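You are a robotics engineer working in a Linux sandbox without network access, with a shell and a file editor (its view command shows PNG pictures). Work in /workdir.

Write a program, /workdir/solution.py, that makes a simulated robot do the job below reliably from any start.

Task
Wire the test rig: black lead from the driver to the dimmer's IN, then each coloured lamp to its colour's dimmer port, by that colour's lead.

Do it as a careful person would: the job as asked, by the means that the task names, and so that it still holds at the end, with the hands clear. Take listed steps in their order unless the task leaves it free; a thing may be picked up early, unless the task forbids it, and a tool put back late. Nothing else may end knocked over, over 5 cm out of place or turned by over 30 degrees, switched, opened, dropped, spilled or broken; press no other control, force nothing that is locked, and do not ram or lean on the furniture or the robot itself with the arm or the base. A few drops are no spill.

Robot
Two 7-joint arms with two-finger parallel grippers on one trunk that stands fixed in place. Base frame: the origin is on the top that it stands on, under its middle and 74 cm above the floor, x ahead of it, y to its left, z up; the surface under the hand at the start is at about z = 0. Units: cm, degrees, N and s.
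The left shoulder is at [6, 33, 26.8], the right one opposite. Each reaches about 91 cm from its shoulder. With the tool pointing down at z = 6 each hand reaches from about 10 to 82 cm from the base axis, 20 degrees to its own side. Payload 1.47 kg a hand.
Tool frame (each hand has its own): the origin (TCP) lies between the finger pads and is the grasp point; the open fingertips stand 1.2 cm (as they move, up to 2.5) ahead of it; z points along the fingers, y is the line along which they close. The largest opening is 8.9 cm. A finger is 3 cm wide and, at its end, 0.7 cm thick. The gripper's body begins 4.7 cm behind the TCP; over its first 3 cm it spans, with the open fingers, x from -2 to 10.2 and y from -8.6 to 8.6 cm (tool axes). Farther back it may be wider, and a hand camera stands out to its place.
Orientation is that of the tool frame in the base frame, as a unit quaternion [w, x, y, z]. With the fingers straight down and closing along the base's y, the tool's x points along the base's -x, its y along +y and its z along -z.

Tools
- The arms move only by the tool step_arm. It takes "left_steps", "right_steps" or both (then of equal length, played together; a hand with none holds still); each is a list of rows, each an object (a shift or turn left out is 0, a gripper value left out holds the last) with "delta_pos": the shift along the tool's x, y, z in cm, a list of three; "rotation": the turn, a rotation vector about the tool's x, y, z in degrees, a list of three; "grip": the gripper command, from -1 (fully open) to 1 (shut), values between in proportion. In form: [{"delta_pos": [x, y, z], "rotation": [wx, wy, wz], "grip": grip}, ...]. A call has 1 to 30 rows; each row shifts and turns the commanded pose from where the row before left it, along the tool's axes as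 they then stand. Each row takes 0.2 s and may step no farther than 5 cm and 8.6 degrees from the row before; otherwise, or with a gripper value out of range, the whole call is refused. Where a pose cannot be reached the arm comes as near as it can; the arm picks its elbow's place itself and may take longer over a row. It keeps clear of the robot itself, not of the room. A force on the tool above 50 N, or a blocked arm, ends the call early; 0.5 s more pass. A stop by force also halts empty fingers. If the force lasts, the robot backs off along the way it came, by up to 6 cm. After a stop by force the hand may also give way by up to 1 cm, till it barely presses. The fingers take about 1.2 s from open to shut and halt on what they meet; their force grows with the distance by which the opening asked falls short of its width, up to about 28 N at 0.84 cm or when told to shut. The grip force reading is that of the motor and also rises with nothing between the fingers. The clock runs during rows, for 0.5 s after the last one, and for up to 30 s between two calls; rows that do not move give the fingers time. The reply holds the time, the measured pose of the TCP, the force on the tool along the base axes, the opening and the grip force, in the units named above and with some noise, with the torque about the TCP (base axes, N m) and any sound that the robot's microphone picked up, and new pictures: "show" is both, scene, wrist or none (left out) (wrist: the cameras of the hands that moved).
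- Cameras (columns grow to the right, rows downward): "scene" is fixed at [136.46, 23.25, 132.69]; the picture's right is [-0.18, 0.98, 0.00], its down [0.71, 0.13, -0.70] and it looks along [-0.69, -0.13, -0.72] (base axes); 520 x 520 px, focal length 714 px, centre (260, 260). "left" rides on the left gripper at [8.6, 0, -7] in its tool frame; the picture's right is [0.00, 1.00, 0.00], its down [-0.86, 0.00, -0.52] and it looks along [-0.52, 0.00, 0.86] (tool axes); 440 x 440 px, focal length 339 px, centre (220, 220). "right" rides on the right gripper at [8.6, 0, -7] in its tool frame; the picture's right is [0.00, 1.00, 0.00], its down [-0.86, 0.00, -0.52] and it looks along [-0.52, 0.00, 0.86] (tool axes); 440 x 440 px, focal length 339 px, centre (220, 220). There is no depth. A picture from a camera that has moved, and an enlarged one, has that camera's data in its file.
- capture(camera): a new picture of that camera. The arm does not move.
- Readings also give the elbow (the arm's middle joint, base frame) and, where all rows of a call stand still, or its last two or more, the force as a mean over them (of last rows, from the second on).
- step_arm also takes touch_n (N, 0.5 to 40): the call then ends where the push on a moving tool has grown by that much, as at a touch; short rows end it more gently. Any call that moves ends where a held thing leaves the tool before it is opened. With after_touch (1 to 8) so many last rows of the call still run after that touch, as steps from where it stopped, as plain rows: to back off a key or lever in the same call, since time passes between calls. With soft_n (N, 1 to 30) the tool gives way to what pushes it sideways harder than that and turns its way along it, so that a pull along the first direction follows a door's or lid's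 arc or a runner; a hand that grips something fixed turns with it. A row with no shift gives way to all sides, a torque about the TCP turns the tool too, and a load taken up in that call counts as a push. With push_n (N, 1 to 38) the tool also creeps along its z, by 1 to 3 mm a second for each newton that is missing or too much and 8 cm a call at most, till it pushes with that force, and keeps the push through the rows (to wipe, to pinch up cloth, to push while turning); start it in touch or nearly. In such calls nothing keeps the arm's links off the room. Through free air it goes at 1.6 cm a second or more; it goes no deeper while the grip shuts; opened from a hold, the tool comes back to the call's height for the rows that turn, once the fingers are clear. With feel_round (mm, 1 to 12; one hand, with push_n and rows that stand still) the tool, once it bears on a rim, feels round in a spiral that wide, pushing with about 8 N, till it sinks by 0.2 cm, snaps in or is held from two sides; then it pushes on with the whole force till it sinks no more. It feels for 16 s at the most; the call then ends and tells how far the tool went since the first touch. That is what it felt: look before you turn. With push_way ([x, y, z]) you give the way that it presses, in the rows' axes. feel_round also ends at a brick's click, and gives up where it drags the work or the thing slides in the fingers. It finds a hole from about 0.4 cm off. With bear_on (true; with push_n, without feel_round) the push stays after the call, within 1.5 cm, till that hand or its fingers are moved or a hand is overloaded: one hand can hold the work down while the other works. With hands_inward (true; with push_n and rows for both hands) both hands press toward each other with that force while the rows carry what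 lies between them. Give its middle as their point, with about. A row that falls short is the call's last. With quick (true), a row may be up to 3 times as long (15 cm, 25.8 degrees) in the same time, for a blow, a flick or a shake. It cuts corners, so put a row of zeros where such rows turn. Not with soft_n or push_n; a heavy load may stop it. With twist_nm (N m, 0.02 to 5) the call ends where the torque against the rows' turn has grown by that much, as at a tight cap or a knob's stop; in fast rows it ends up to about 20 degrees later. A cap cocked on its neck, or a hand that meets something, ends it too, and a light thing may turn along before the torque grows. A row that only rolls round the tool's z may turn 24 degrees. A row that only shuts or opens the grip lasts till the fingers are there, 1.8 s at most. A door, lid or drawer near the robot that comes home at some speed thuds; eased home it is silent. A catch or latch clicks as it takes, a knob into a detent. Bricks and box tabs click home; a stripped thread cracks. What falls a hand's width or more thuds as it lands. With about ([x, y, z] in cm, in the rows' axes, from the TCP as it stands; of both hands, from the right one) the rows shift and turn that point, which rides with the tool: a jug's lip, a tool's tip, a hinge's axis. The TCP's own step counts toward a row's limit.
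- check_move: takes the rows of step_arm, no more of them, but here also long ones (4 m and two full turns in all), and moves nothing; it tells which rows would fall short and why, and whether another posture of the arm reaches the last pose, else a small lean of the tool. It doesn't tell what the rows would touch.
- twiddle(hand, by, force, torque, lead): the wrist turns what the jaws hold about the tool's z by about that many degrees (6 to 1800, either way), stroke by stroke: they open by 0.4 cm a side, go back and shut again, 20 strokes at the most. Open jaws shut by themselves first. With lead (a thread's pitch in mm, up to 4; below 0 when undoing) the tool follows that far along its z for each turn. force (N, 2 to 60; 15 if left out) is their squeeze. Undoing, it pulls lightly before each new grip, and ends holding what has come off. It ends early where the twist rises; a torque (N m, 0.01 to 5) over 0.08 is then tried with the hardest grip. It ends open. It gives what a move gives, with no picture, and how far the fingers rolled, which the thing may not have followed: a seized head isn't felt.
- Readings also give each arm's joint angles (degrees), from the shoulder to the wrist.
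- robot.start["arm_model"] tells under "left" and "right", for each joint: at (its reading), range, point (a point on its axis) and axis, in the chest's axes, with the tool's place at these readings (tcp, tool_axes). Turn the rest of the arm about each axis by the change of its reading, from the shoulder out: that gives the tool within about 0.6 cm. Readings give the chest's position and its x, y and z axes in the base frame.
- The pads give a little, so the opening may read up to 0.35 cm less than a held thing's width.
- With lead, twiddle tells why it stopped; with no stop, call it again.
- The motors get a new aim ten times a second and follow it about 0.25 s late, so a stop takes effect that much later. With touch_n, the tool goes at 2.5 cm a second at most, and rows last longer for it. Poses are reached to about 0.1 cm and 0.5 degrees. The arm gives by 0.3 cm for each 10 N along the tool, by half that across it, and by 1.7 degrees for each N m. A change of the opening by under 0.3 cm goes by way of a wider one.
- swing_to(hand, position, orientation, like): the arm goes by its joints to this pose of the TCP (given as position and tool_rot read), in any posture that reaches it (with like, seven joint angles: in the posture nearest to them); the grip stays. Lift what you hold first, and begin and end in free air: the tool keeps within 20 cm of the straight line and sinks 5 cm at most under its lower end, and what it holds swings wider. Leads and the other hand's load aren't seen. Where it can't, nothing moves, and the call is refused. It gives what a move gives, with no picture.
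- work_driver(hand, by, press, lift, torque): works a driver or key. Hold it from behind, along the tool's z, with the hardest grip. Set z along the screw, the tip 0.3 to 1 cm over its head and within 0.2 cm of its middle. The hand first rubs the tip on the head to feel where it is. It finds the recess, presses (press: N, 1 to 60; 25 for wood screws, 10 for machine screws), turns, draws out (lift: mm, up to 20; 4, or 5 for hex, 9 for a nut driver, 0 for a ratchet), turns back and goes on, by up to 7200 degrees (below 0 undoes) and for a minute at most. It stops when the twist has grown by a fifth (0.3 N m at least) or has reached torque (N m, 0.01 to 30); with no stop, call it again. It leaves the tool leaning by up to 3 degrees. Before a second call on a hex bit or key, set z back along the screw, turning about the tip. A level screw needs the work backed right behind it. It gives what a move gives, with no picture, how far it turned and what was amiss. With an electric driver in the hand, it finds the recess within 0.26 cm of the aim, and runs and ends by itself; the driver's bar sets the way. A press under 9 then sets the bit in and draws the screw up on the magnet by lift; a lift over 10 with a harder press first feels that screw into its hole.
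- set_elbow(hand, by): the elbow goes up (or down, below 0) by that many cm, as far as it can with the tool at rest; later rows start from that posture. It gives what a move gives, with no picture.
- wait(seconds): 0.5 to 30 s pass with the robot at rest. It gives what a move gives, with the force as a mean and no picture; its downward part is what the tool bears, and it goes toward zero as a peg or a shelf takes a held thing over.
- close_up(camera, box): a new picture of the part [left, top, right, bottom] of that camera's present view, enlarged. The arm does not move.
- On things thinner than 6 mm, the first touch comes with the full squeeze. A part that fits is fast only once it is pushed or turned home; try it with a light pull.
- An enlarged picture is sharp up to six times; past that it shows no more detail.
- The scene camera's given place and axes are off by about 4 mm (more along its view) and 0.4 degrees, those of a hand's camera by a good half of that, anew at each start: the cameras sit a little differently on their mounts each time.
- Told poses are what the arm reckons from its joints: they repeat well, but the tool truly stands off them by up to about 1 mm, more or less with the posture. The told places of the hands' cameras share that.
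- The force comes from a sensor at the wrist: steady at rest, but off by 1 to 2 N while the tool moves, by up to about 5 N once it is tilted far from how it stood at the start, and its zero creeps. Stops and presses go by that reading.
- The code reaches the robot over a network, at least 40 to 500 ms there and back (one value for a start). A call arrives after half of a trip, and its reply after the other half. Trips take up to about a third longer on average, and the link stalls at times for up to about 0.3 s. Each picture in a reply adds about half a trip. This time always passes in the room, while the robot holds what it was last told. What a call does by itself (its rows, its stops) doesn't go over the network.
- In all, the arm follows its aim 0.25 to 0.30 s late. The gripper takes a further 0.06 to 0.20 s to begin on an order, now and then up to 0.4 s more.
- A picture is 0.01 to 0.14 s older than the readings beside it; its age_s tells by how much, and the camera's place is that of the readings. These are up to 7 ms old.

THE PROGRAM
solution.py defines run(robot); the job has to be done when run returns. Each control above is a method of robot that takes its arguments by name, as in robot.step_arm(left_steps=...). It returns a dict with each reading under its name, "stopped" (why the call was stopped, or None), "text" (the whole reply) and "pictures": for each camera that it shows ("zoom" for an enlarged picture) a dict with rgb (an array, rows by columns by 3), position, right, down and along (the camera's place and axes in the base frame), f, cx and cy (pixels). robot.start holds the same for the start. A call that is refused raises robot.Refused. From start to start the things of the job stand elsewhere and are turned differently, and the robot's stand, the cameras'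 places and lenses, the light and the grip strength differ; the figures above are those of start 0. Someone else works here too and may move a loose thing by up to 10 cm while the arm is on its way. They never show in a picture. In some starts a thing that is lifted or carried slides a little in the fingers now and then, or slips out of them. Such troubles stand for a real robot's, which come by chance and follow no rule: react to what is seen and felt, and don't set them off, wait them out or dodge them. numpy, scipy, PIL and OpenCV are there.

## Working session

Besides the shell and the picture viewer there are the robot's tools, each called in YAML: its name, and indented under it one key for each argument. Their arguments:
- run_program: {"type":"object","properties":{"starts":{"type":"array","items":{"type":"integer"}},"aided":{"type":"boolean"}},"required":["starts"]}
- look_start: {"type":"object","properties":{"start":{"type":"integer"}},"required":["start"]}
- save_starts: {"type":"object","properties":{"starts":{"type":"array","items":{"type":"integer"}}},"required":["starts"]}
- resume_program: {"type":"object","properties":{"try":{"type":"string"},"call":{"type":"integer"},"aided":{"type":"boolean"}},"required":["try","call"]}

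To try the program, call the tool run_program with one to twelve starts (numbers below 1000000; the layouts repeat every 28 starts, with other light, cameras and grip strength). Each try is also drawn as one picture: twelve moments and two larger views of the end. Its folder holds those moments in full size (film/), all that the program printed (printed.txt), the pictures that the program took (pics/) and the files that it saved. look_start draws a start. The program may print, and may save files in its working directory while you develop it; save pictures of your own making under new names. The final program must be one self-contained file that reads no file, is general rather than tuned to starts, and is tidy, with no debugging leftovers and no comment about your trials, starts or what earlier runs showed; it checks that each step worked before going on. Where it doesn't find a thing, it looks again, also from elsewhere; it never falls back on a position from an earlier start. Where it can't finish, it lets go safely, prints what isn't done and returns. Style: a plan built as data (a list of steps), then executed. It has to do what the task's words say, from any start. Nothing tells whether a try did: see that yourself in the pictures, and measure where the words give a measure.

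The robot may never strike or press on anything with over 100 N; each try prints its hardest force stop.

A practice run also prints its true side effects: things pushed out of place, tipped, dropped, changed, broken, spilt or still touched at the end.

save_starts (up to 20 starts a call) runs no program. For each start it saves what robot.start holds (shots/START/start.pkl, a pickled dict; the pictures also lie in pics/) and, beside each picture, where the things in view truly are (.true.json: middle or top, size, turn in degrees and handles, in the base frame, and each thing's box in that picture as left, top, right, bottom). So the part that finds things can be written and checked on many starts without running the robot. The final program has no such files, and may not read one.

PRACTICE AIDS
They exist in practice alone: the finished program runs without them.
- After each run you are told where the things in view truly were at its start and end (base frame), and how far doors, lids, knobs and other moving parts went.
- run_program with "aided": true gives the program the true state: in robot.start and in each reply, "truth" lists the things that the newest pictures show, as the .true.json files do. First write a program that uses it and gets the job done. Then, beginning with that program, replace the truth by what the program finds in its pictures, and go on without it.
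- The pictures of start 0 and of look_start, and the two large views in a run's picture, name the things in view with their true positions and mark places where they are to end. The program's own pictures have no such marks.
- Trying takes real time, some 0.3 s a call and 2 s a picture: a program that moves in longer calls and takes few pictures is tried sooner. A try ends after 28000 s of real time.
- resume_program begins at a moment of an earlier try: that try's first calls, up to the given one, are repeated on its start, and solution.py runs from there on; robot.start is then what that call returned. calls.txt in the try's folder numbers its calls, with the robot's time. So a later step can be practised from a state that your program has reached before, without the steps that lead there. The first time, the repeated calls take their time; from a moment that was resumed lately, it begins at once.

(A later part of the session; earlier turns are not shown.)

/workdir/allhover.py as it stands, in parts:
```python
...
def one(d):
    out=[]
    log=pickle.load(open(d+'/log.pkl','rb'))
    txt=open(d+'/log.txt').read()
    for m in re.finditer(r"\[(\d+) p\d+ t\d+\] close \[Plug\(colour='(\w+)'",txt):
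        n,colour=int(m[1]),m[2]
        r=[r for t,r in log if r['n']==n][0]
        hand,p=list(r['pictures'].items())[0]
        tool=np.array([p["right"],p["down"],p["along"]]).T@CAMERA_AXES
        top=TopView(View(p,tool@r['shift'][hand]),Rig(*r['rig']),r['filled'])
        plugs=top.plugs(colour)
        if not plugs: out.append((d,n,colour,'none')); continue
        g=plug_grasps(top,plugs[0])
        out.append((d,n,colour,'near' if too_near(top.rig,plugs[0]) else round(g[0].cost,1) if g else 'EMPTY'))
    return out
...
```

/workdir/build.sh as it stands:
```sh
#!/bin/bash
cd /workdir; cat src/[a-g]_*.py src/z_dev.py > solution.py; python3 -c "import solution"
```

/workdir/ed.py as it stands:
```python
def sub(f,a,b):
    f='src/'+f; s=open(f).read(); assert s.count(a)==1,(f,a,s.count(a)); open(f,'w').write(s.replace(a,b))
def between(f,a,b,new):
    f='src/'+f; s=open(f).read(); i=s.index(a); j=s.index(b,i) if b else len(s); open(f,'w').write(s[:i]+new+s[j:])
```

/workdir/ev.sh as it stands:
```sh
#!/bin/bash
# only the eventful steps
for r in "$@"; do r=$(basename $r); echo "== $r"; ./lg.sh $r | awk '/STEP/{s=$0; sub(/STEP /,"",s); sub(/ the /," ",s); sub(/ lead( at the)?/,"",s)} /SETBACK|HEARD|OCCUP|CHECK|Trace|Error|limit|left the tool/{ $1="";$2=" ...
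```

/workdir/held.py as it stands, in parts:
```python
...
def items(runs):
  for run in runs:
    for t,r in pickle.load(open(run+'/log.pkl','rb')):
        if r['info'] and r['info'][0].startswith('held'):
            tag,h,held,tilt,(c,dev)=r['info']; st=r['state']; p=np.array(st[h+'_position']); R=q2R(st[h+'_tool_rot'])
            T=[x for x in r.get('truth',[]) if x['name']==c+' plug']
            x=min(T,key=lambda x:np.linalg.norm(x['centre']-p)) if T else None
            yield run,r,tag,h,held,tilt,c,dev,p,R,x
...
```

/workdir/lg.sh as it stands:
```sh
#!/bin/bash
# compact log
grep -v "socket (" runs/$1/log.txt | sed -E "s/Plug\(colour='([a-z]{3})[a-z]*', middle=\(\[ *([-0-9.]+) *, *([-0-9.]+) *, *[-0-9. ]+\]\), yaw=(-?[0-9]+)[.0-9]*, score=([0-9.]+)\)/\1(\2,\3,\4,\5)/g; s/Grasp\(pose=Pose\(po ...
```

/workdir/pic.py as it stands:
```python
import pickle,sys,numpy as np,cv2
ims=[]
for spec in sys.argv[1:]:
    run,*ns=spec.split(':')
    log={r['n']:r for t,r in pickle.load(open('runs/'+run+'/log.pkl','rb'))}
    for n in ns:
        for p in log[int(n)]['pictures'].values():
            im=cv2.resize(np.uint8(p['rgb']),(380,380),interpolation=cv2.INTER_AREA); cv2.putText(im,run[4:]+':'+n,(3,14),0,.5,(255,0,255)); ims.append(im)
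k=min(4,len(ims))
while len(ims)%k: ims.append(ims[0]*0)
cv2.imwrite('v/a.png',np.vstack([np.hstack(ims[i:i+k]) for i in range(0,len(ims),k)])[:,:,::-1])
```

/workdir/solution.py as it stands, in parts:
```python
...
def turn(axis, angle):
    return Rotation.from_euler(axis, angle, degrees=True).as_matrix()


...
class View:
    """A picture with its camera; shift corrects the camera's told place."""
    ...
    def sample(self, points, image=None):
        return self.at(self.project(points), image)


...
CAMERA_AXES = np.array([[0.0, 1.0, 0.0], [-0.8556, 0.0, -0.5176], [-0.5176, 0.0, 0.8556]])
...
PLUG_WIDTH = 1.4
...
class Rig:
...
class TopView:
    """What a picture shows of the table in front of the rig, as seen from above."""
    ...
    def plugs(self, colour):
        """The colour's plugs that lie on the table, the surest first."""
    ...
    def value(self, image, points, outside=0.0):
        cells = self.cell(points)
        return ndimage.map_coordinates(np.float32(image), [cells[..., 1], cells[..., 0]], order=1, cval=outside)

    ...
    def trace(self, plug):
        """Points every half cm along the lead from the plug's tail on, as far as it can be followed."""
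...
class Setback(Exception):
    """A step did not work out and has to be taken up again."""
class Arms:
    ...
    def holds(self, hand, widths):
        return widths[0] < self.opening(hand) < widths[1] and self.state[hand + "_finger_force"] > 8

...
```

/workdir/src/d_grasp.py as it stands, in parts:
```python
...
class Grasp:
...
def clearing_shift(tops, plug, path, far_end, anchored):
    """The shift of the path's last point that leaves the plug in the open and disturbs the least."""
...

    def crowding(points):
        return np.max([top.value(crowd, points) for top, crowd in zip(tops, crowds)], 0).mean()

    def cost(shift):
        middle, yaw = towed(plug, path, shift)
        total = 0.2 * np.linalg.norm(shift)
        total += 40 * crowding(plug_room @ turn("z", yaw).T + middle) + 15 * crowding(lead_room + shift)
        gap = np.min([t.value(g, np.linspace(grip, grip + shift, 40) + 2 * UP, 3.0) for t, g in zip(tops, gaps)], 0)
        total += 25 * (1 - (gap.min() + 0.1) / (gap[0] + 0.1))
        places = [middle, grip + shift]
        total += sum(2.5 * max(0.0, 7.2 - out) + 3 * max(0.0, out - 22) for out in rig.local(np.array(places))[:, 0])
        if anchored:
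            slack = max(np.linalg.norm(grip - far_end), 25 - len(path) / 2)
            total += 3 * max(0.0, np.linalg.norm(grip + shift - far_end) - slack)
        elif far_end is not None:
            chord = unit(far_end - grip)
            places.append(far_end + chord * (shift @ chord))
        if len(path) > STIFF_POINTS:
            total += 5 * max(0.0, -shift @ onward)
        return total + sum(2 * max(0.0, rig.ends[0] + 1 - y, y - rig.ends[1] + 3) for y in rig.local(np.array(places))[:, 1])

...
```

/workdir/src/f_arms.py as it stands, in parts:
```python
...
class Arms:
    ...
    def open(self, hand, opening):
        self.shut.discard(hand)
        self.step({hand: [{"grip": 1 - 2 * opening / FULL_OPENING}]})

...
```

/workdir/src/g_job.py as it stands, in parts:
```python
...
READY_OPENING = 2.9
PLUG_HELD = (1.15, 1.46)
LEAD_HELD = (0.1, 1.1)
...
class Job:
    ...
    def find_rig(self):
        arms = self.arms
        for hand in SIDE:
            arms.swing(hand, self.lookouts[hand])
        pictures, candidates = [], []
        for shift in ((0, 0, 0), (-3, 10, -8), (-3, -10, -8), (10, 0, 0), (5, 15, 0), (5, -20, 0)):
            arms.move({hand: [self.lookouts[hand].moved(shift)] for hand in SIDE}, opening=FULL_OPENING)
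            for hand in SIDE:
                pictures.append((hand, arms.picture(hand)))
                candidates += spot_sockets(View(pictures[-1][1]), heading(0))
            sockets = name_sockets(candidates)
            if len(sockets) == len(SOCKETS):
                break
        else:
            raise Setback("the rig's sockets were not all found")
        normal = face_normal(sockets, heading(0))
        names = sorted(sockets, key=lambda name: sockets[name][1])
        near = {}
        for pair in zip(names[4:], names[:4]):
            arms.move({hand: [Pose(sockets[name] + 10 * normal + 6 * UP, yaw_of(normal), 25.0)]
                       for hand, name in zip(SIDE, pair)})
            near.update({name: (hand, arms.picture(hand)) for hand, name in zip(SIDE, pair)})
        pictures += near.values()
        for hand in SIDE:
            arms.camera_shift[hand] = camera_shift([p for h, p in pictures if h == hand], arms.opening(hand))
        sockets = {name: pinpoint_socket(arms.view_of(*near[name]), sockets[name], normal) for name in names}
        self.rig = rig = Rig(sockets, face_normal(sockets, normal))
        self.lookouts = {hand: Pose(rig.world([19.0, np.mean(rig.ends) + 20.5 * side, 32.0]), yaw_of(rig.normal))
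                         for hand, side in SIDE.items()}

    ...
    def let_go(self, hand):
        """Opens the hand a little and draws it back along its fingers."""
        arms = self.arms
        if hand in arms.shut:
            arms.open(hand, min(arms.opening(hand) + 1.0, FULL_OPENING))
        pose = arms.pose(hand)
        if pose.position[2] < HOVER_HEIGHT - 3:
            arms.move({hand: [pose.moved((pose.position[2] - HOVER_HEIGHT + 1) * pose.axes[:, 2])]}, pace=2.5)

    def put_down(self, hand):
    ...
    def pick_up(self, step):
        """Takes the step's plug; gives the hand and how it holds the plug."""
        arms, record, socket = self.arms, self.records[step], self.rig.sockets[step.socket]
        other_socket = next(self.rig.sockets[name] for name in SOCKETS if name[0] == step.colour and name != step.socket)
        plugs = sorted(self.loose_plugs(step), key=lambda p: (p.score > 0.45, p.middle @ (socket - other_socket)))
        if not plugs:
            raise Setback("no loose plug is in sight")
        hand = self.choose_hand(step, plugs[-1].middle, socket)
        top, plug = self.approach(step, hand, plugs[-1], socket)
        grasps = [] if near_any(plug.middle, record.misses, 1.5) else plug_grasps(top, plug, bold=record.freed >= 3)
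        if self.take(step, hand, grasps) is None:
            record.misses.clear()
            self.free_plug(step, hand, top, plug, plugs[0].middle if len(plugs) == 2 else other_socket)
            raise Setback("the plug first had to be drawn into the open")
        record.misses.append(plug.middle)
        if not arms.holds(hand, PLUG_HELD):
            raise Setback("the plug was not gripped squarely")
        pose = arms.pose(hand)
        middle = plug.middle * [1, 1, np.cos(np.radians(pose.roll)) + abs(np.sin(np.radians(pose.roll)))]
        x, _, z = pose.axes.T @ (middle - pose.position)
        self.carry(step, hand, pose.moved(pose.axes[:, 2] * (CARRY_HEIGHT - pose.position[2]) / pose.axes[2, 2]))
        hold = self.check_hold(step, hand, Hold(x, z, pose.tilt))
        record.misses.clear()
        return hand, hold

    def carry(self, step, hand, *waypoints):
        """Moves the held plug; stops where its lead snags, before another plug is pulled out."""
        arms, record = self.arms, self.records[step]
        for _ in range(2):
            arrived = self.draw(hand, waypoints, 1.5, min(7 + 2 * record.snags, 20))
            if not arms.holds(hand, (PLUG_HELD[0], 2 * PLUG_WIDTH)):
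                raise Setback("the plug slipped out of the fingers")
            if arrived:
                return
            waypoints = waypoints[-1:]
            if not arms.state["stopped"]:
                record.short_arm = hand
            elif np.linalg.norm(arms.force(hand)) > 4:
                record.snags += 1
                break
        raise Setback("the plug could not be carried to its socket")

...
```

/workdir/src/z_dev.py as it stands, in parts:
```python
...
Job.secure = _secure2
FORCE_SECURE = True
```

View /workdir/v/a.png

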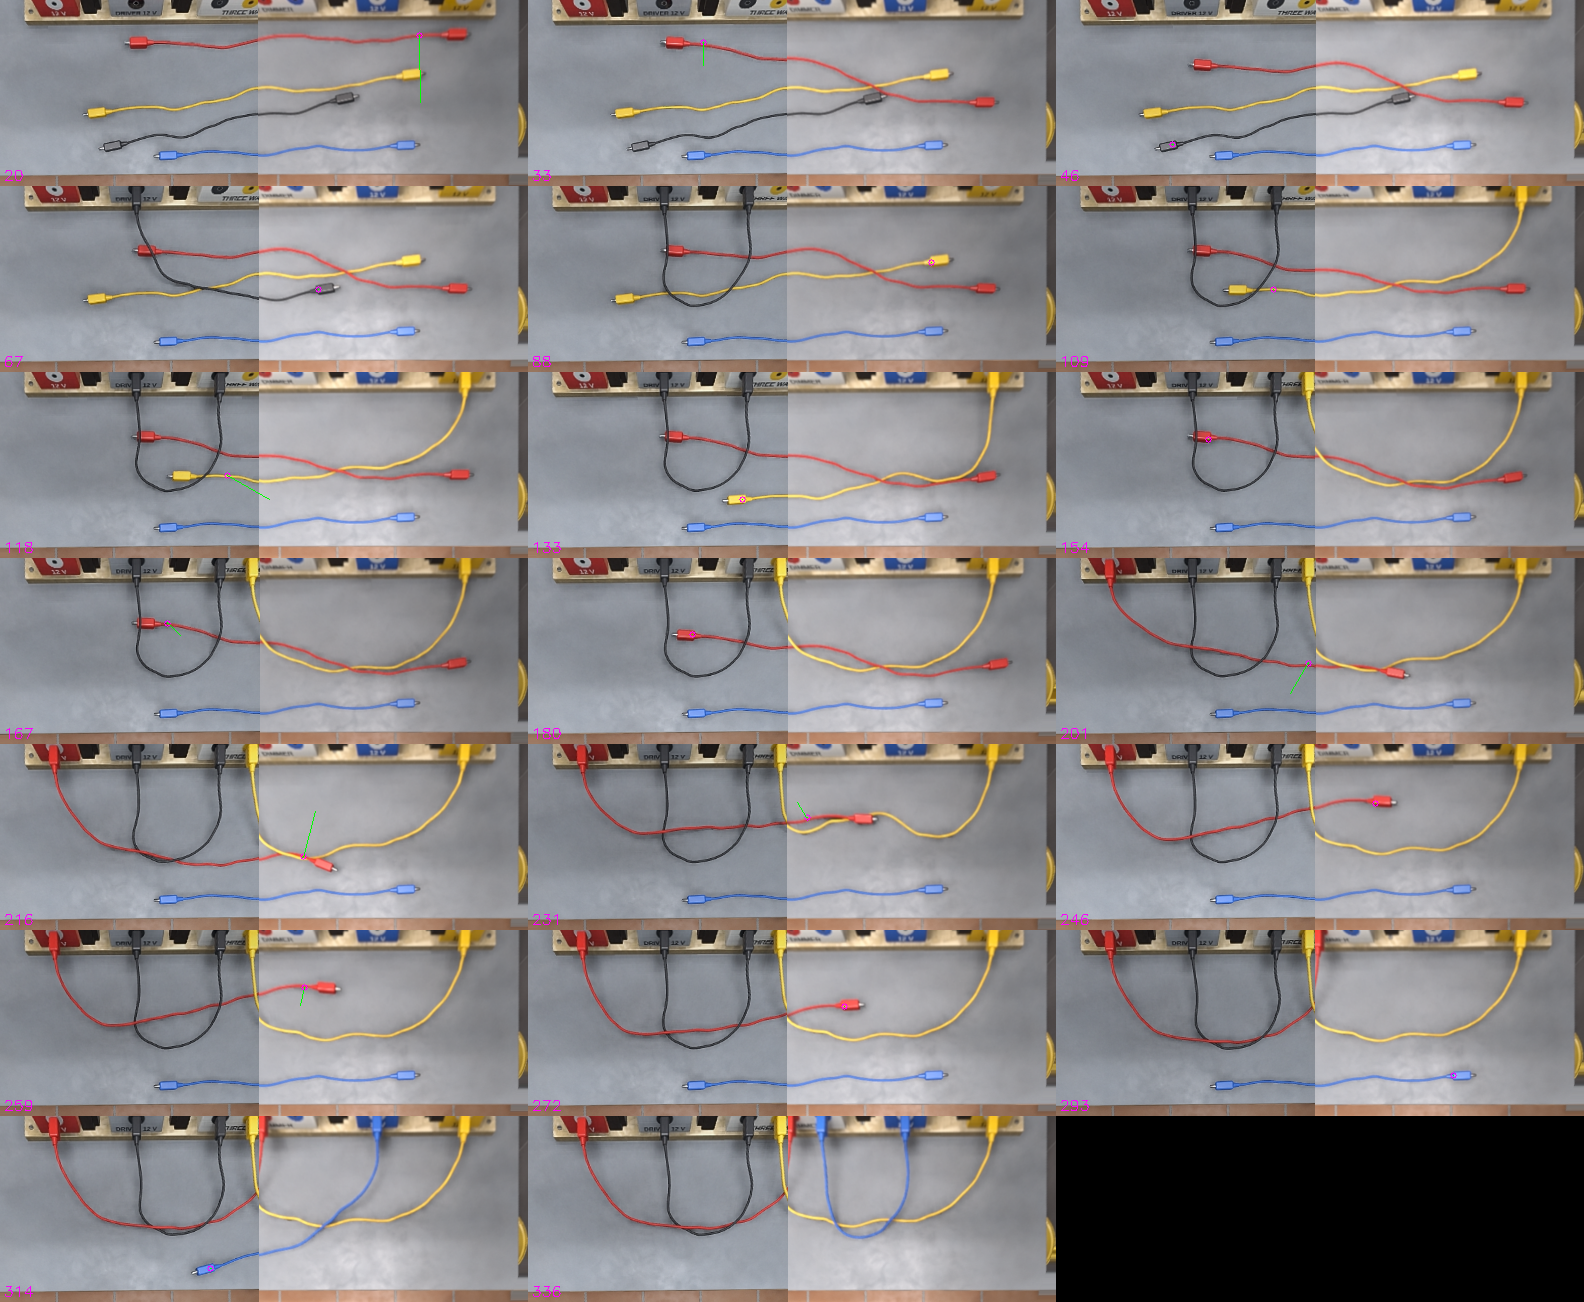

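```bash
cd /workdir && ./lg.sh 016_start34 | grep -B5 "not gripped" | cut -c1-130; python3 pic.py 016_start34:156:248; python3 - <<'E'
import pickle
log={r['n']:r for t,r in pickle.load(open('runs/016_start34/log.pkl','rb'))}
for n in (156,159,160,161,248,251,252,253):
    print(n,[(x['centre'],x['tilt'],x['yaw'],x['foot_top_z']) for x in log[n].get('truth') or [] if x['name']=='red plug' and 29<x['centre'][0]<35])
E
```

```text
[154 p48 t274] survey [red(38.41,37.57,99,0.87), red(31.68,-13.67,-93,0.80)]
[156 p49 t279] close [red(31.63,-13.45,-92,0.84)]
[157 p49 t279] grasp right [ 32.18, -12.61, 3.14]), y87.75, t5.0, r12), o2.9, width=1.4, c1.71)
[159 p49 t283] down 0.02 [-0.1 -0.4 -0.3]
[162 p49 t287] width 1.48 28.3
[162 p49 t287] SETBACK the plug was not gripped squarely
--
[246 p72 t448] survey [red(30.5,16.21,88,0.85)]
[248 p73 t453] close [red(30.77,16.16,85,0.86)]
[249 p73 t453] grasp left [30.94, 15.3 , 2.96]), y-94.50, t5.0, r-6), o2.9, width=1.4, c0.85)
[251 p73 t458] down -0.03 [ 0.6 0. -0.1]
[254 p73 t462] width 1.48 27.6
[254 p73 t462] SETBACK the plug was not gripped squarely
156 [([31.6, -13.4, 0.7], 90, -128.0, [0.0, 1.4])]
159 [([31.6, -13.4, 0.7], 90, -128.0, [0.0, 1.4])]
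160 [([31.8, -13.5, 0.7], 90, -26.0, [0.0, 1.4])]
161 [([31.8, -13.5, 0.7], 90, -102.0, [0.0, 1.4])]
248 [([30.8, 16.1, 0.7], 90, 13.0, [0.0, 1.4])]
251 [([30.8, 16.1, 0.7], 90, 13.0, [0.0, 1.4])]
252 [([30.8, 16.1, 0.7], 90, 13.0, [0.0, 1.4])]
253 [([30.8, 16.1, 0.7], 90, 96.0, [0.0, 1.4])]
```

View /workdir/v/a.png

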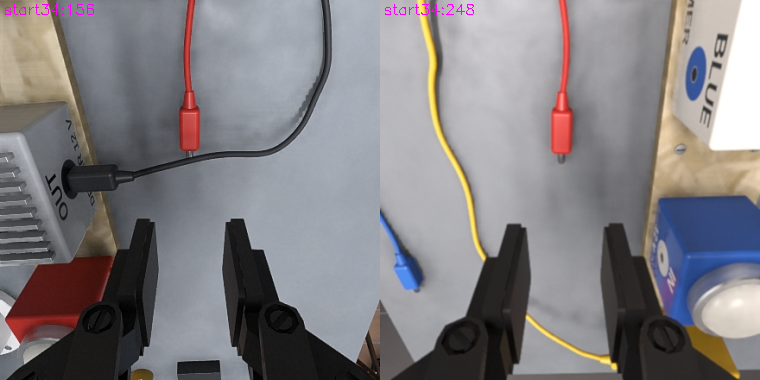

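```bash
cd /workdir && python3 - <<'E'
from ed import *
sub('g_job.py','''        if not arms.holds(hand, PLUG_HELD):
            raise Setback("the plug was not gripped squarely")
        pose = arms.pose(hand)
''','''        pose = arms.pose(hand)
        if not arms.holds(hand, (PLUG_HELD[0], PLUG_WIDTH + 0.06 + 0.012 * abs(pose.roll))):
            raise Setback("the plug was not gripped squarely")
''')
s=open('src/g_job.py').read()
s=s.replace('(PLUG_HELD[0], 2 * PLUG_WIDTH)','PLUG_HELD').replace('PLUG_HELD = (1.15, 1.46)','PLUG_HELD = (1.15, 2.8)')
open('src/g_job.py','w').write(s)
sub('d_grasp.py','''    def crowding(points):
        return np.max([top.value(crowd, points) for top, crowd in zip(tops, crowds)], 0).mean()
''','''    def crowding(points):
        return np.max([top.value(crowd, points) for top, crowd in zip(tops, crowds)], 0)
''')
sub('d_grasp.py','''        total = 0.2 * np.linalg.norm(shift)
        total += 40 * crowding(plug_room @ turn("z", yaw).T + middle) + 15 * crowding(lead_room + shift)
''','''        swept = np.linspace(grip, grip + shift, 60)[:, None] + np.outer((0, 4, 8, 12), onward * [1, 1, 0])
        total = 0.2 * np.linalg.norm(shift) + 8 * crowding(swept).max(0).clip(0, 1).mean()
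        total += 40 * crowding(plug_room @ turn("z", yaw).T + middle).mean() + 15 * crowding(lead_room + shift).mean()
''')
sub('z_dev.py','FORCE_SECURE = True','FORCE_SECURE = False')
E
./build.sh; cat > tshift.py <<'E'
import pickle,sys,numpy as np,cv2,re,os
from solution import *
K=6
X,Yg=np.meshgrid(np.arange(21,52,1/K),np.arange(-38,50,1/K),indexing='ij'); G=np.stack([X,Yg,0*X+0.7],-1)
px=lambda p:(int((p[1]+38)*K),int((p[0]-21)*K))
def tv(r):
    hand,p=list(r['pictures'].items())[0]
    tool=np.array([p["right"],p["down"],p["along"]]).T@CAMERA_AXES
    return TopView(View(p,tool@r['shift'][hand]),Rig(*r['rig']),r['filled'])
ims=[]
for d in sys.argv[1:]:
    log=pickle.load(open(d+'/log.pkl','rb')); byn={r['n']:r for t,r in log}
    for line in open(d+'/log.txt'):
        n=int(re.match(r'\[(\d+)',line)[1]) if line[0]=='[' else 0
        if ' STEP ' in line: ns=n; colour=re.search(r'the (\w+) lead',line)[1]
        if ' close [P' in line: nc=n
        if ' grasp ' in line: gp=np.array(eval(re.search(r'position=\((\[.*?\])',line)[1])); ng=n
        if ' shift ' in line:
            old=np.array([float(x) for x in re.search(r'shift \[(.*?)\]',line)[1].split()])
            tops=[tv(byn[ns-1]),tv(byn[ns])]; top=tv(byn[nc]); plug=top.plugs(colour)[0]
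            top=tv([r for t,r in log if r['n']<=ng and r.get('pictures')][-1])
            path=top.trace(plug); path=path[:np.argmin(np.linalg.norm(path-gp,axis=1))+1]
            anch=[k for k in top.filled if k[0]==colour]
            ps=[p for t in tops for p in t.plugs(colour) if np.linalg.norm(p.middle-plug.middle)>5]
            far=top.rig.sockets[anch[0]] if anch else max(ps,key=lambda p:p.score).middle
            new=clearing_shift(tops,plug,path,far,bool(anch))
            if np.linalg.norm(new-old)<2.4: continue
            l,rr=[t.view for t in tops]; im=np.uint8(np.where((Yg<5)[...,None],rr.sample(G),l.sample(G))).copy()
            cv2.line(im,px(gp),px(gp+old),(255,0,255),1); cv2.line(im,px(gp),px(gp+new),(0,255,0),2); cv2.putText(im,f'{d[5:]} {n}',(3,180),0,0.5,(255,0,255),1); ims.append(im)
while len(ims)%3: ims.append(ims[0]*0)
cv2.imwrite('v/a.png',np.vstack([np.hstack(ims[i:i+3]) for i in range(0,len(ims),3)])[:,:,::-1])
E
python3 tshift.py runs/016_* runs/014_start{32,43,47,48,50} runs/015_start65
```

```text
(no output)
```

View /workdir/v/a.png

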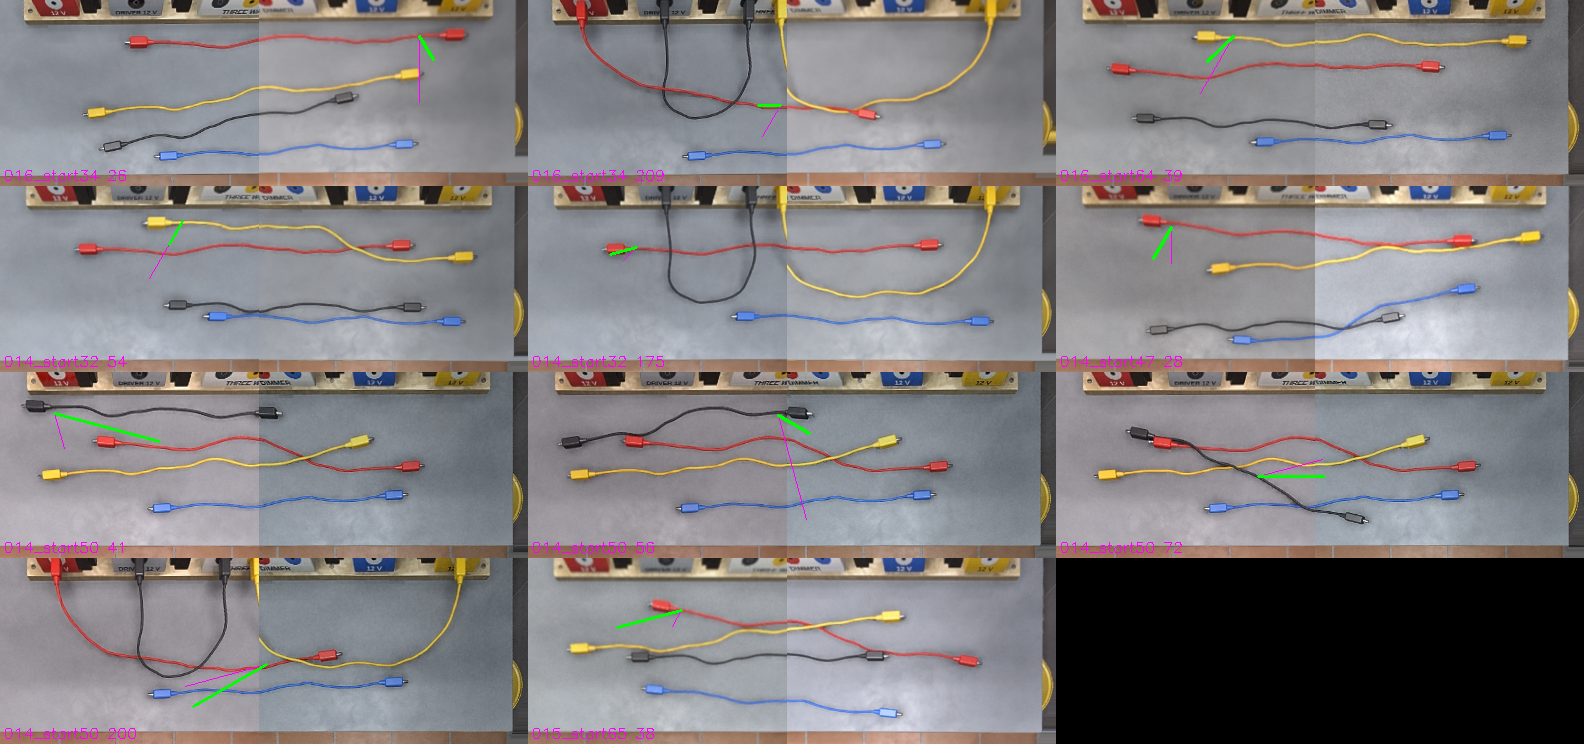

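```bash
cd /workdir && python3 - <<'E'
from ed import *
sub('d_grasp.py','''        total = 0.2 * np.linalg.norm(shift) + 8 * crowding''','''        total = 0.025 * (shift @ shift) + 7 * crowding''')
E
./build.sh; python3 -c "import solution"
```

```text
(no output)
```

run_program:
  starts: [90,93,94,96,98,100,101,102,105,106]
  aided: true

```text
start 90: the program ran to its end; ended at 368 s after 228 calls; force stops 0; side effects: none; picture: runs/017_start90/film.png
truly, at the start (base frame, cm): blue lead middle [46.1, 9.6, 0.2]; blue plug middle [46.9, -9.9, 0.7], turned -71.0 degrees; blue plug middle [45.3, 29.0, 0.7], turned 105.0 degrees; black lead middle [41.5, 0.0, 0.2]; black plug middle [45.3, -19.1, 0.7], turned -60.0 degrees; black plug middle [37.6, 19.1, 0.7], turned 118.0 degrees; yellow lead middle [36.8, 4.2, 0.2]; yellow plug middle [39.7, -21.7, 0.7], turned -82.0 degrees; yellow plug middle [33.8, 30.0, 0.7], turned 117.0 degrees; red lead middle [27.6, 11.4, 0.2]; red plug middle [27.9, -14.6, 0.7], turned -95.0 degrees; red plug middle [27.2, 37.3, 0.7], turned 89.0 degrees
truly, at the end (base frame, cm): blue lead middle [35.6, 18.1, 2.2]; blue plug middle [25.6, 12.2, 4.3], turned -169.0 degrees; blue plug middle [25.6, 24.5, 4.3], turned 179.0 degrees; black lead middle [35.5, -8.4, 2.1]; black plug middle [25.6, -15.0, 4.2], turned 147.0 degrees; black plug middle [25.6, -2.2, 4.3], turned 167.0 degrees; yellow lead middle [35.7, 19.9, 1.7]; yellow plug middle [25.6, 2.6, 4.3], turned -179.0 degrees; yellow plug middle [25.6, 37.5, 4.2], turned -156.0 degrees; red lead middle [35.9, -10.1, 1.9]; red plug middle [25.6, -27.5, 4.3], turned 173.0 degrees; red plug middle [25.6, 7.4, 4.3], turned 154.0 degrees
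The rig is wired.

start 93: the program ran to its end; ended at 372 s after 231 calls; force stops 0; side effects: none; picture: runs/017_start93/film.png
truly, at the start (base frame, cm): blue lead middle [44.9, 2.5, 0.2]; blue plug middle [43.0, -16.9, 0.7], turned -79.0 degrees; blue plug middle [46.9, 21.9, 0.7], turned 97.0 degrees; black lead middle [37.5, 0.2, 0.2]; black plug middle [37.6, -19.3, 0.7], turned -73.0 degrees; black plug middle [37.4, 19.7, 0.7], turned 105.0 degrees; yellow lead middle [33.9, -3.4, 0.3]; yellow plug middle [36.2, -29.3, 0.7], turned -108.0 degrees; yellow plug middle [30.9, 22.4, 0.7], turned 126.0 degrees; red lead middle [33.5, 9.8, 0.2]; red plug middle [29.1, -15.7, 0.7], turned -100.0 degrees; red plug middle [38.2, 35.1, 0.7], turned 83.0 degrees
truly, at the end (base frame, cm): blue lead middle [35.6, 18.1, 2.2]; blue plug middle [25.6, 12.2, 4.3], turned -176.0 degrees; blue plug middle [25.6, 24.5, 4.3], turned -171.0 degrees; black lead middle [35.5, -8.4, 2.1]; black plug middle [25.6, -15.0, 4.2], turned 136.0 degrees; black plug middle [25.6, -2.2, 4.3], turned 169.0 degrees; yellow lead middle [35.8, 20.1, 1.7]; yellow plug middle [25.6, 2.6, 4.3], turned 173.0 degrees; yellow plug middle [25.6, 37.5, 4.2], turned 143.0 degrees; red lead middle [36.0, -10.1, 2.3]; red plug middle [25.6, -27.5, 4.3], turned 156.0 degrees; red plug middle [25.6, 7.4, 4.3], turned -153.0 degrees; round joiner middle [37.8, -44.0, 1.1], turned 90.0 degrees
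The rig is wired.

start 94: the program ran to its end; ended at 332 s after 190 calls; force stops 0; side effects: none; picture: runs/017_start94/film.png
truly, at the start (base frame, cm): blue lead middle [44.5, 2.4, 0.2]; blue plug middle [45.6, -17.0, 0.7], turned -70.0 degrees; blue plug middle [43.4, 21.9, 0.7], turned 106.0 degrees; black lead middle [42.7, -5.1, 0.2]; black plug middle [44.8, -24.4, 0.7], turned -65.0 degrees; black plug middle [40.6, 14.3, 0.7], turned 113.0 degrees; yellow lead middle [35.1, 10.0, 0.2]; yellow plug middle [33.2, -15.9, 0.7], turned -93.0 degrees; yellow plug middle [36.9, 35.9, 0.7], turned 106.0 degrees; red lead middle [31.3, 1.9, 0.2]; red plug middle [31.2, -24.1, 0.7], turned -96.0 degrees; red plug middle [31.3, 27.8, 0.7], turned 88.0 degrees
truly, at the end (base frame, cm): blue lead middle [35.6, 18.1, 2.2]; blue plug middle [25.6, 12.2, 4.3], turned -173.0 degrees; blue plug middle [25.6, 24.5, 4.3], turned -147.0 degrees; black lead middle [33.8, -4.6, 3.2]; black plug middle [25.6, -15.0, 4.3], turned 163.0 degrees; black plug middle [25.6, -2.1, 4.3], turned -137.0 degrees; yellow lead middle [35.3, 19.0, 1.8]; yellow plug middle [25.6, 2.6, 4.3], turned -155.0 degrees; yellow plug middle [25.6, 37.5, 4.3], turned 138.0 degrees; red lead middle [35.7, -10.4, 1.7]; red plug middle [25.6, -27.5, 4.3], turned -179.0 degrees; red plug middle [25.6, 7.4, 4.3], turned -175.0 degrees; round joiner middle [37.8, -44.0, 1.1], turned 90.0 degrees
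The rig is wired.

start 96: the program ran to its end; ended at 384 s after 203 calls; force stops 0; side effects: none; picture: runs/017_start96/film.png
truly, at the start (base frame, cm): blue lead middle [44.6, 18.7, 0.2]; blue plug middle [42.4, -0.7, 0.7], turned -80.0 degrees; blue plug middle [46.9, 38.0, 0.7], turned 96.0 degrees; black lead middle [35.6, 1.5, 0.4]; black plug middle [42.3, -16.4, 0.7], turned -134.0 degrees; black plug middle [35.2, 19.8, 0.7], turned 123.0 degrees; yellow lead middle [37.7, 11.8, 0.2]; yellow plug middle [33.5, -13.8, 0.7], turned -117.0 degrees; yellow plug middle [41.9, 37.5, 0.7], turned 106.0 degrees; red lead middle [31.2, 8.3, 0.2]; red plug middle [28.9, -17.5, 0.7], turned -103.0 degrees; red plug middle [33.5, 34.2, 0.7], turned 83.0 degrees
truly, at the end (base frame, cm): blue lead middle [35.6, 18.2, 2.2]; blue plug middle [25.6, 12.2, 4.3], turned -162.0 degrees; blue plug middle [25.6, 24.5, 4.3], turned -119.0 degrees; black lead middle [33.7, -4.5, 3.2]; black plug middle [25.6, -15.0, 4.2], turned 154.0 degrees; black plug middle [25.6, -2.1, 4.3], turned -164.0 degrees; yellow lead middle [35.4, 19.1, 1.7]; yellow plug middle [25.6, 2.6, 4.3], turned 168.0 degrees; yellow plug middle [25.6, 37.5, 4.2], turned -171.0 degrees; red lead middle [35.6, -10.4, 1.6]; red plug middle [25.6, -27.5, 4.3], turned 161.0 degrees; red plug middle [25.6, 7.4, 4.3], turned -171.0 degrees; round joiner middle [37.8, -44.0, 1.1], turned 90.0 degrees
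The rig is wired.

start 98: the program ran to its end; ended at 371 s after 230 calls; force stops 0; side effects: none; picture: runs/017_start98/film.png
truly, at the start (base frame, cm): blue lead middle [38.0, 14.9, 0.2]; blue plug middle [37.1, -4.5, 0.7], turned -76.0 degrees; blue plug middle [39.0, 34.3, 0.7], turned 100.0 degrees; black lead middle [40.0, 5.6, 0.5]; black plug middle [42.1, -13.7, 0.7], turned -34.0 degrees; black plug middle [35.2, 24.3, 0.8], turned 113.0 degrees; yellow lead middle [39.3, 4.7, 0.2]; yellow plug middle [35.1, -20.8, 0.7], turned -103.0 degrees; yellow plug middle [43.2, 30.3, 0.7], turned 96.0 degrees; red lead middle [30.2, -2.1, 0.2]; red plug middle [32.9, -27.9, 0.7], turned -90.0 degrees; red plug middle [27.4, 23.7, 0.7], turned 94.0 degrees
truly, at the end (base frame, cm): blue lead middle [35.6, 18.1, 2.2]; blue plug middle [25.6, 12.2, 4.3], turned -178.0 degrees; blue plug middle [25.6, 24.5, 4.3], turned 143.0 degrees; black lead middle [35.5, -8.5, 2.2]; black plug middle [25.6, -15.0, 4.2], turned 167.0 degrees; black plug middle [25.6, -2.2, 4.3], turned 176.0 degrees; yellow lead middle [35.8, 20.0, 1.7]; yellow plug middle [25.6, 2.6, 4.3], turned -163.0 degrees; yellow plug middle [25.6, 37.5, 4.2], turned 129.0 degrees; red lead middle [35.3, -10.6, 1.5]; red plug middle [25.6, -27.5, 4.3], turned 161.0 degrees; red plug middle [25.6, 7.4, 4.3], turned 153.0 degrees
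The rig is wired.

start 100: the program ran to its end; ended at 671 s after 394 calls; force stops 0; side effects: none; picture: runs/017_start100/film.png
truly, at the start (base frame, cm): blue lead middle [41.7, 11.6, 0.2]; blue plug middle [43.5, -7.8, 0.7], turned -68.0 degrees; blue plug middle [39.8, 30.9, 0.7], turned 108.0 degrees; black lead middle [32.2, -14.1, 0.2]; black plug middle [29.5, -33.1, 0.7], turned -80.0 degrees; black plug middle [37.2, 4.5, 0.7], turned 78.0 degrees; yellow lead middle [34.3, 8.0, 0.3]; yellow plug middle [35.0, -17.9, 0.7], turned -143.0 degrees; yellow plug middle [33.9, 33.9, 0.7], turned 122.0 degrees; red lead middle [28.3, 14.4, 0.2]; red plug middle [28.7, -11.6, 0.7], turned -95.0 degrees; red plug middle [27.8, 40.4, 0.7], turned 89.0 degrees
truly, at the end (base frame, cm): blue lead middle [35.6, 18.1, 2.2]; blue plug middle [25.6, 12.2, 4.3], turned -174.0 degrees; blue plug middle [25.6, 24.5, 4.3], turned -171.0 degrees; black lead middle [33.3, -5.4, 2.1]; black plug middle [25.6, -15.0, 4.2], turned -126.0 degrees; black plug middle [25.5, -2.2, 4.2], turned 114.0 degrees; yellow lead middle [34.9, 18.8, 1.5]; yellow plug middle [25.6, 2.5, 4.3], turned 154.0 degrees; yellow plug middle [25.5, 37.5, 4.2], turned 104.0 degrees; red lead middle [34.4, -10.7, 1.4]; red plug middle [25.6, -27.5, 4.3], turned 174.0 degrees; red plug middle [25.6, 7.4, 4.3], turned 172.0 degrees; round joiner middle [37.8, -44.0, 1.1], turned 90.0 degrees
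The rig is wired.

start 101: the program ran to its end; ended at 358 s after 230 calls; force stops 0; side effects: none; picture: runs/017_start101/film.png
truly, at the start (base frame, cm): blue lead middle [45.3, 16.4, 0.2]; blue plug middle [46.3, -3.0, 0.7], turned -70.0 degrees; blue plug middle [44.4, 35.9, 0.7], turned 105.0 degrees; black lead middle [37.7, 6.6, 0.2]; black plug middle [37.7, -12.8, 0.7], turned -72.0 degrees; black plug middle [37.6, 26.1, 0.7], turned 107.0 degrees; yellow lead middle [29.0, 12.8, 0.2]; yellow plug middle [27.9, -13.2, 0.7], turned -91.0 degrees; yellow plug middle [30.0, 38.7, 0.7], turned 108.0 degrees; red lead middle [31.1, -5.0, 0.2]; red plug middle [29.9, -30.9, 0.7], turned -99.0 degrees; red plug middle [32.2, 21.0, 0.7], turned 85.0 degrees
truly, at the end (base frame, cm): blue lead middle [35.6, 18.2, 2.2]; blue plug middle [25.6, 12.2, 4.3], turned -162.0 degrees; blue plug middle [25.6, 24.5, 4.3], turned -160.0 degrees; black lead middle [33.8, -4.7, 3.1]; black plug middle [25.6, -15.0, 4.3], turned -140.0 degrees; black plug middle [25.6, -2.1, 4.2], turned -160.0 degrees; yellow lead middle [35.2, 18.9, 1.7]; yellow plug middle [25.6, 2.6, 4.3], turned 173.0 degrees; yellow plug middle [25.6, 37.5, 4.3], turned 147.0 degrees; red lead middle [35.6, -10.5, 1.6]; red plug middle [25.6, -27.5, 4.3], turned -170.0 degrees; red plug middle [25.6, 7.4, 4.3], turned -180.0 degrees; round joiner middle [37.8, -44.0, 1.1], turned 90.0 degrees
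The rig is wired.

start 102: the program ran to its end; ended at 395 s after 224 calls; force stops 0; side effects: none; picture: runs/017_start102/film.png
truly, at the start (base frame, cm): blue lead middle [46.0, 17.7, 0.2]; blue plug middle [46.9, -1.7, 0.7], turned -70.0 degrees; blue plug middle [45.0, 37.2, 0.7], turned 105.0 degrees; black lead middle [33.6, -12.2, 0.4]; black plug middle [34.0, -31.4, 0.7], turned -98.0 degrees; black plug middle [37.7, 6.6, 0.8], turned 76.0 degrees; yellow lead middle [35.9, 6.5, 0.2]; yellow plug middle [38.5, -19.0, 0.7], turned -68.0 degrees; yellow plug middle [34.7, 32.2, 0.7], turned 101.0 degrees; red lead middle [30.3, 13.3, 0.2]; red plug middle [31.3, -12.7, 0.7], turned -109.0 degrees; red plug middle [29.1, 39.2, 0.7], turned 92.0 degrees
truly, at the end (base frame, cm): blue lead middle [35.6, 18.2, 2.2]; blue plug middle [25.6, 12.2, 4.3], turned -172.0 degrees; blue plug middle [25.6, 24.5, 4.3], turned 178.0 degrees; black lead middle [35.5, -8.6, 2.1]; black plug middle [25.6, -15.0, 4.2], turned 152.0 degrees; black plug middle [25.6, -2.2, 4.3], turned -162.0 degrees; yellow lead middle [35.7, 19.9, 1.8]; yellow plug middle [25.6, 2.6, 4.3], turned -159.0 degrees; yellow plug middle [25.6, 37.5, 4.2], turned 132.0 degrees; red lead middle [35.9, -10.1, 1.9]; red plug middle [25.6, -27.5, 4.3], turned 137.0 degrees; red plug middle [25.6, 7.4, 4.3], turned 165.0 degrees; round joiner middle [37.8, -44.0, 1.1], turned 90.0 degrees
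The rig is wired.

start 105: the program ran to its end; ended at 501 s after 318 calls; force stops 0; side effects: none; picture: runs/017_start105/film.png
truly, at the start (base frame, cm): blue lead middle [45.3, 15.6, 0.2]; blue plug middle [47.3, -3.7, 0.7], turned -67.0 degrees; blue plug middle [43.3, 35.0, 0.7], turned 108.0 degrees; black lead middle [35.4, 1.7, 0.4]; black plug middle [40.1, -17.1, 0.7], turned -37.0 degrees; black plug middle [28.3, 19.7, 0.8], turned 117.0 degrees; yellow lead middle [32.8, 1.9, 0.2]; yellow plug middle [35.3, -23.2, 0.7], turned -74.0 degrees; yellow plug middle [34.5, 27.6, 0.7], turned 99.0 degrees; red lead middle [29.7, 3.4, 0.2]; red plug middle [30.6, -22.5, 0.7], turned -94.0 degrees; red plug middle [28.9, 29.4, 0.7], turned 82.0 degrees
truly, at the end (base frame, cm): blue lead middle [35.6, 18.1, 2.2]; blue plug middle [25.6, 12.2, 4.3], turned 174.0 degrees; blue plug middle [25.6, 24.5, 4.3], turned 161.0 degrees; black lead middle [33.9, -4.6, 3.1]; black plug middle [25.6, -15.0, 4.3], turned 172.0 degrees; black plug middle [25.6, -2.1, 4.3], turned -108.0 degrees; yellow lead middle [35.3, 18.9, 1.8]; yellow plug middle [25.6, 2.6, 4.3], turned 179.0 degrees; yellow plug middle [25.6, 37.5, 4.2], turned 128.0 degrees; red lead middle [35.6, -10.5, 1.6]; red plug middle [25.5, -27.5, 4.2], turned 96.0 degrees; red plug middle [25.6, 7.4, 4.3], turned 177.0 degrees
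The rig is wired.

start 106: the program ran to its end; ended at 459 s after 246 calls; force stops 0; side effects: none; picture: runs/017_start106/film.png
truly, at the start (base frame, cm): blue lead middle [42.7, 8.2, 0.2]; blue plug middle [43.7, -11.2, 0.7], turned -70.0 degrees; blue plug middle [41.6, 27.7, 0.7], turned 106.0 degrees; black lead middle [27.4, -12.7, 0.2]; black plug middle [26.7, -32.2, 0.7], turned -75.0 degrees; black plug middle [27.9, 6.7, 0.7], turned 105.0 degrees; yellow lead middle [36.3, -3.5, 0.3]; yellow plug middle [38.2, -29.4, 0.7], turned -83.0 degrees; yellow plug middle [32.8, 22.0, 0.7], turned 110.0 degrees; red lead middle [33.5, 5.1, 0.2]; red plug middle [29.7, -20.3, 0.7], turned -97.0 degrees; red plug middle [36.9, 30.4, 0.7], turned 68.0 degrees; round joiner middle [37.8, -44.0, 1.1], turned 90.0 degrees
truly, at the end (base frame, cm): blue lead middle [35.6, 18.1, 2.2]; blue plug middle [25.6, 12.2, 4.3], turned -176.0 degrees; blue plug middle [25.6, 24.5, 4.3], turned -152.0 degrees; black lead middle [35.5, -8.7, 2.2]; black plug middle [25.6, -15.0, 4.3], turned -174.0 degrees; black plug middle [25.6, -2.2, 4.3], turned -172.0 degrees; yellow lead middle [35.7, 19.9, 1.7]; yellow plug middle [25.6, 2.6, 4.3], turned 175.0 degrees; yellow plug middle [25.6, 37.5, 4.2], turned 151.0 degrees; red lead middle [35.8, -10.1, 1.7]; red plug middle [25.6, -27.5, 4.3], turned -159.0 degrees; red plug middle [25.6, 7.4, 4.3], turned 172.0 degrees; round joiner middle [37.8, -44.0, 1.1], turned 90.0 degrees
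The rig is wired.
```

```bash
cd /workdir; sed -i 's#/SETBACK|HEARD|OCCUP|#/SETBACK|HEARD|OCCUP.* 0\\.([0-7]|8[0-7]|8$)|#' ev.sh; ./ev.sh runs/017_* | grep -v "lay out.*FREED"; python3 story.py 017_start100 0 330
```

```text
== 017_start100
[82 p26 t134] plug in black dimmer: FREED
[97 p30 t163] plug in black dimmer: FREED
[112 p34 t190] plug in black dimmer: FREED
[169 p50 t287] plug in yellow dimmer: FREED
[182 p53 t310] plug in yellow dimmer: the lead could not be drawn into the open
[182 p53 t310] plug in yellow dimmer:   HEARD thud
[219 p62 t376] plug in red lamp: FREED
[232 p65 t399] plug in red lamp: FREED
[245 p68 t421] plug in red lamp: the plug was not gripped squarely
[258 p71 t441] plug in red lamp: FREED
== 017_start101
== 017_start102
[96 p32 t166] plug in yellow dimmer: FREED
== 017_start105
[121 p39 t198] plug in red lamp: FREED
[180 p55 t294] plug in blue lamp: the plug does not sit well in the fingers
[197 p60 t323] plug in blue lamp: the plug does not sit well in the fingers
[212 p64 t343] plug in blue lamp: FREED
[227 p68 t364] plug in blue lamp: the plug does not sit well in the fingers
[244 p73 t387] plug in blue lamp: the plug does not sit well in the fingers
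[259 p77 t408] plug in blue lamp: FREED
== 017_start106
[126 p38 t234] plug in yellow dimmer: FREED
== 017_start90
[109 p35 t173] plug in yellow dimmer: FREED
== 017_start93
[96 p32 t152] plug in yellow dimmer: FREED
[151 p47 t237] plug in red dimmer: FREED
== 017_start94
== 017_start96
== 017_start98
[96 p32 t154] plug in yellow dimmer: FREED
[195 p60 t314] plug in blue dimmer: FREED
```

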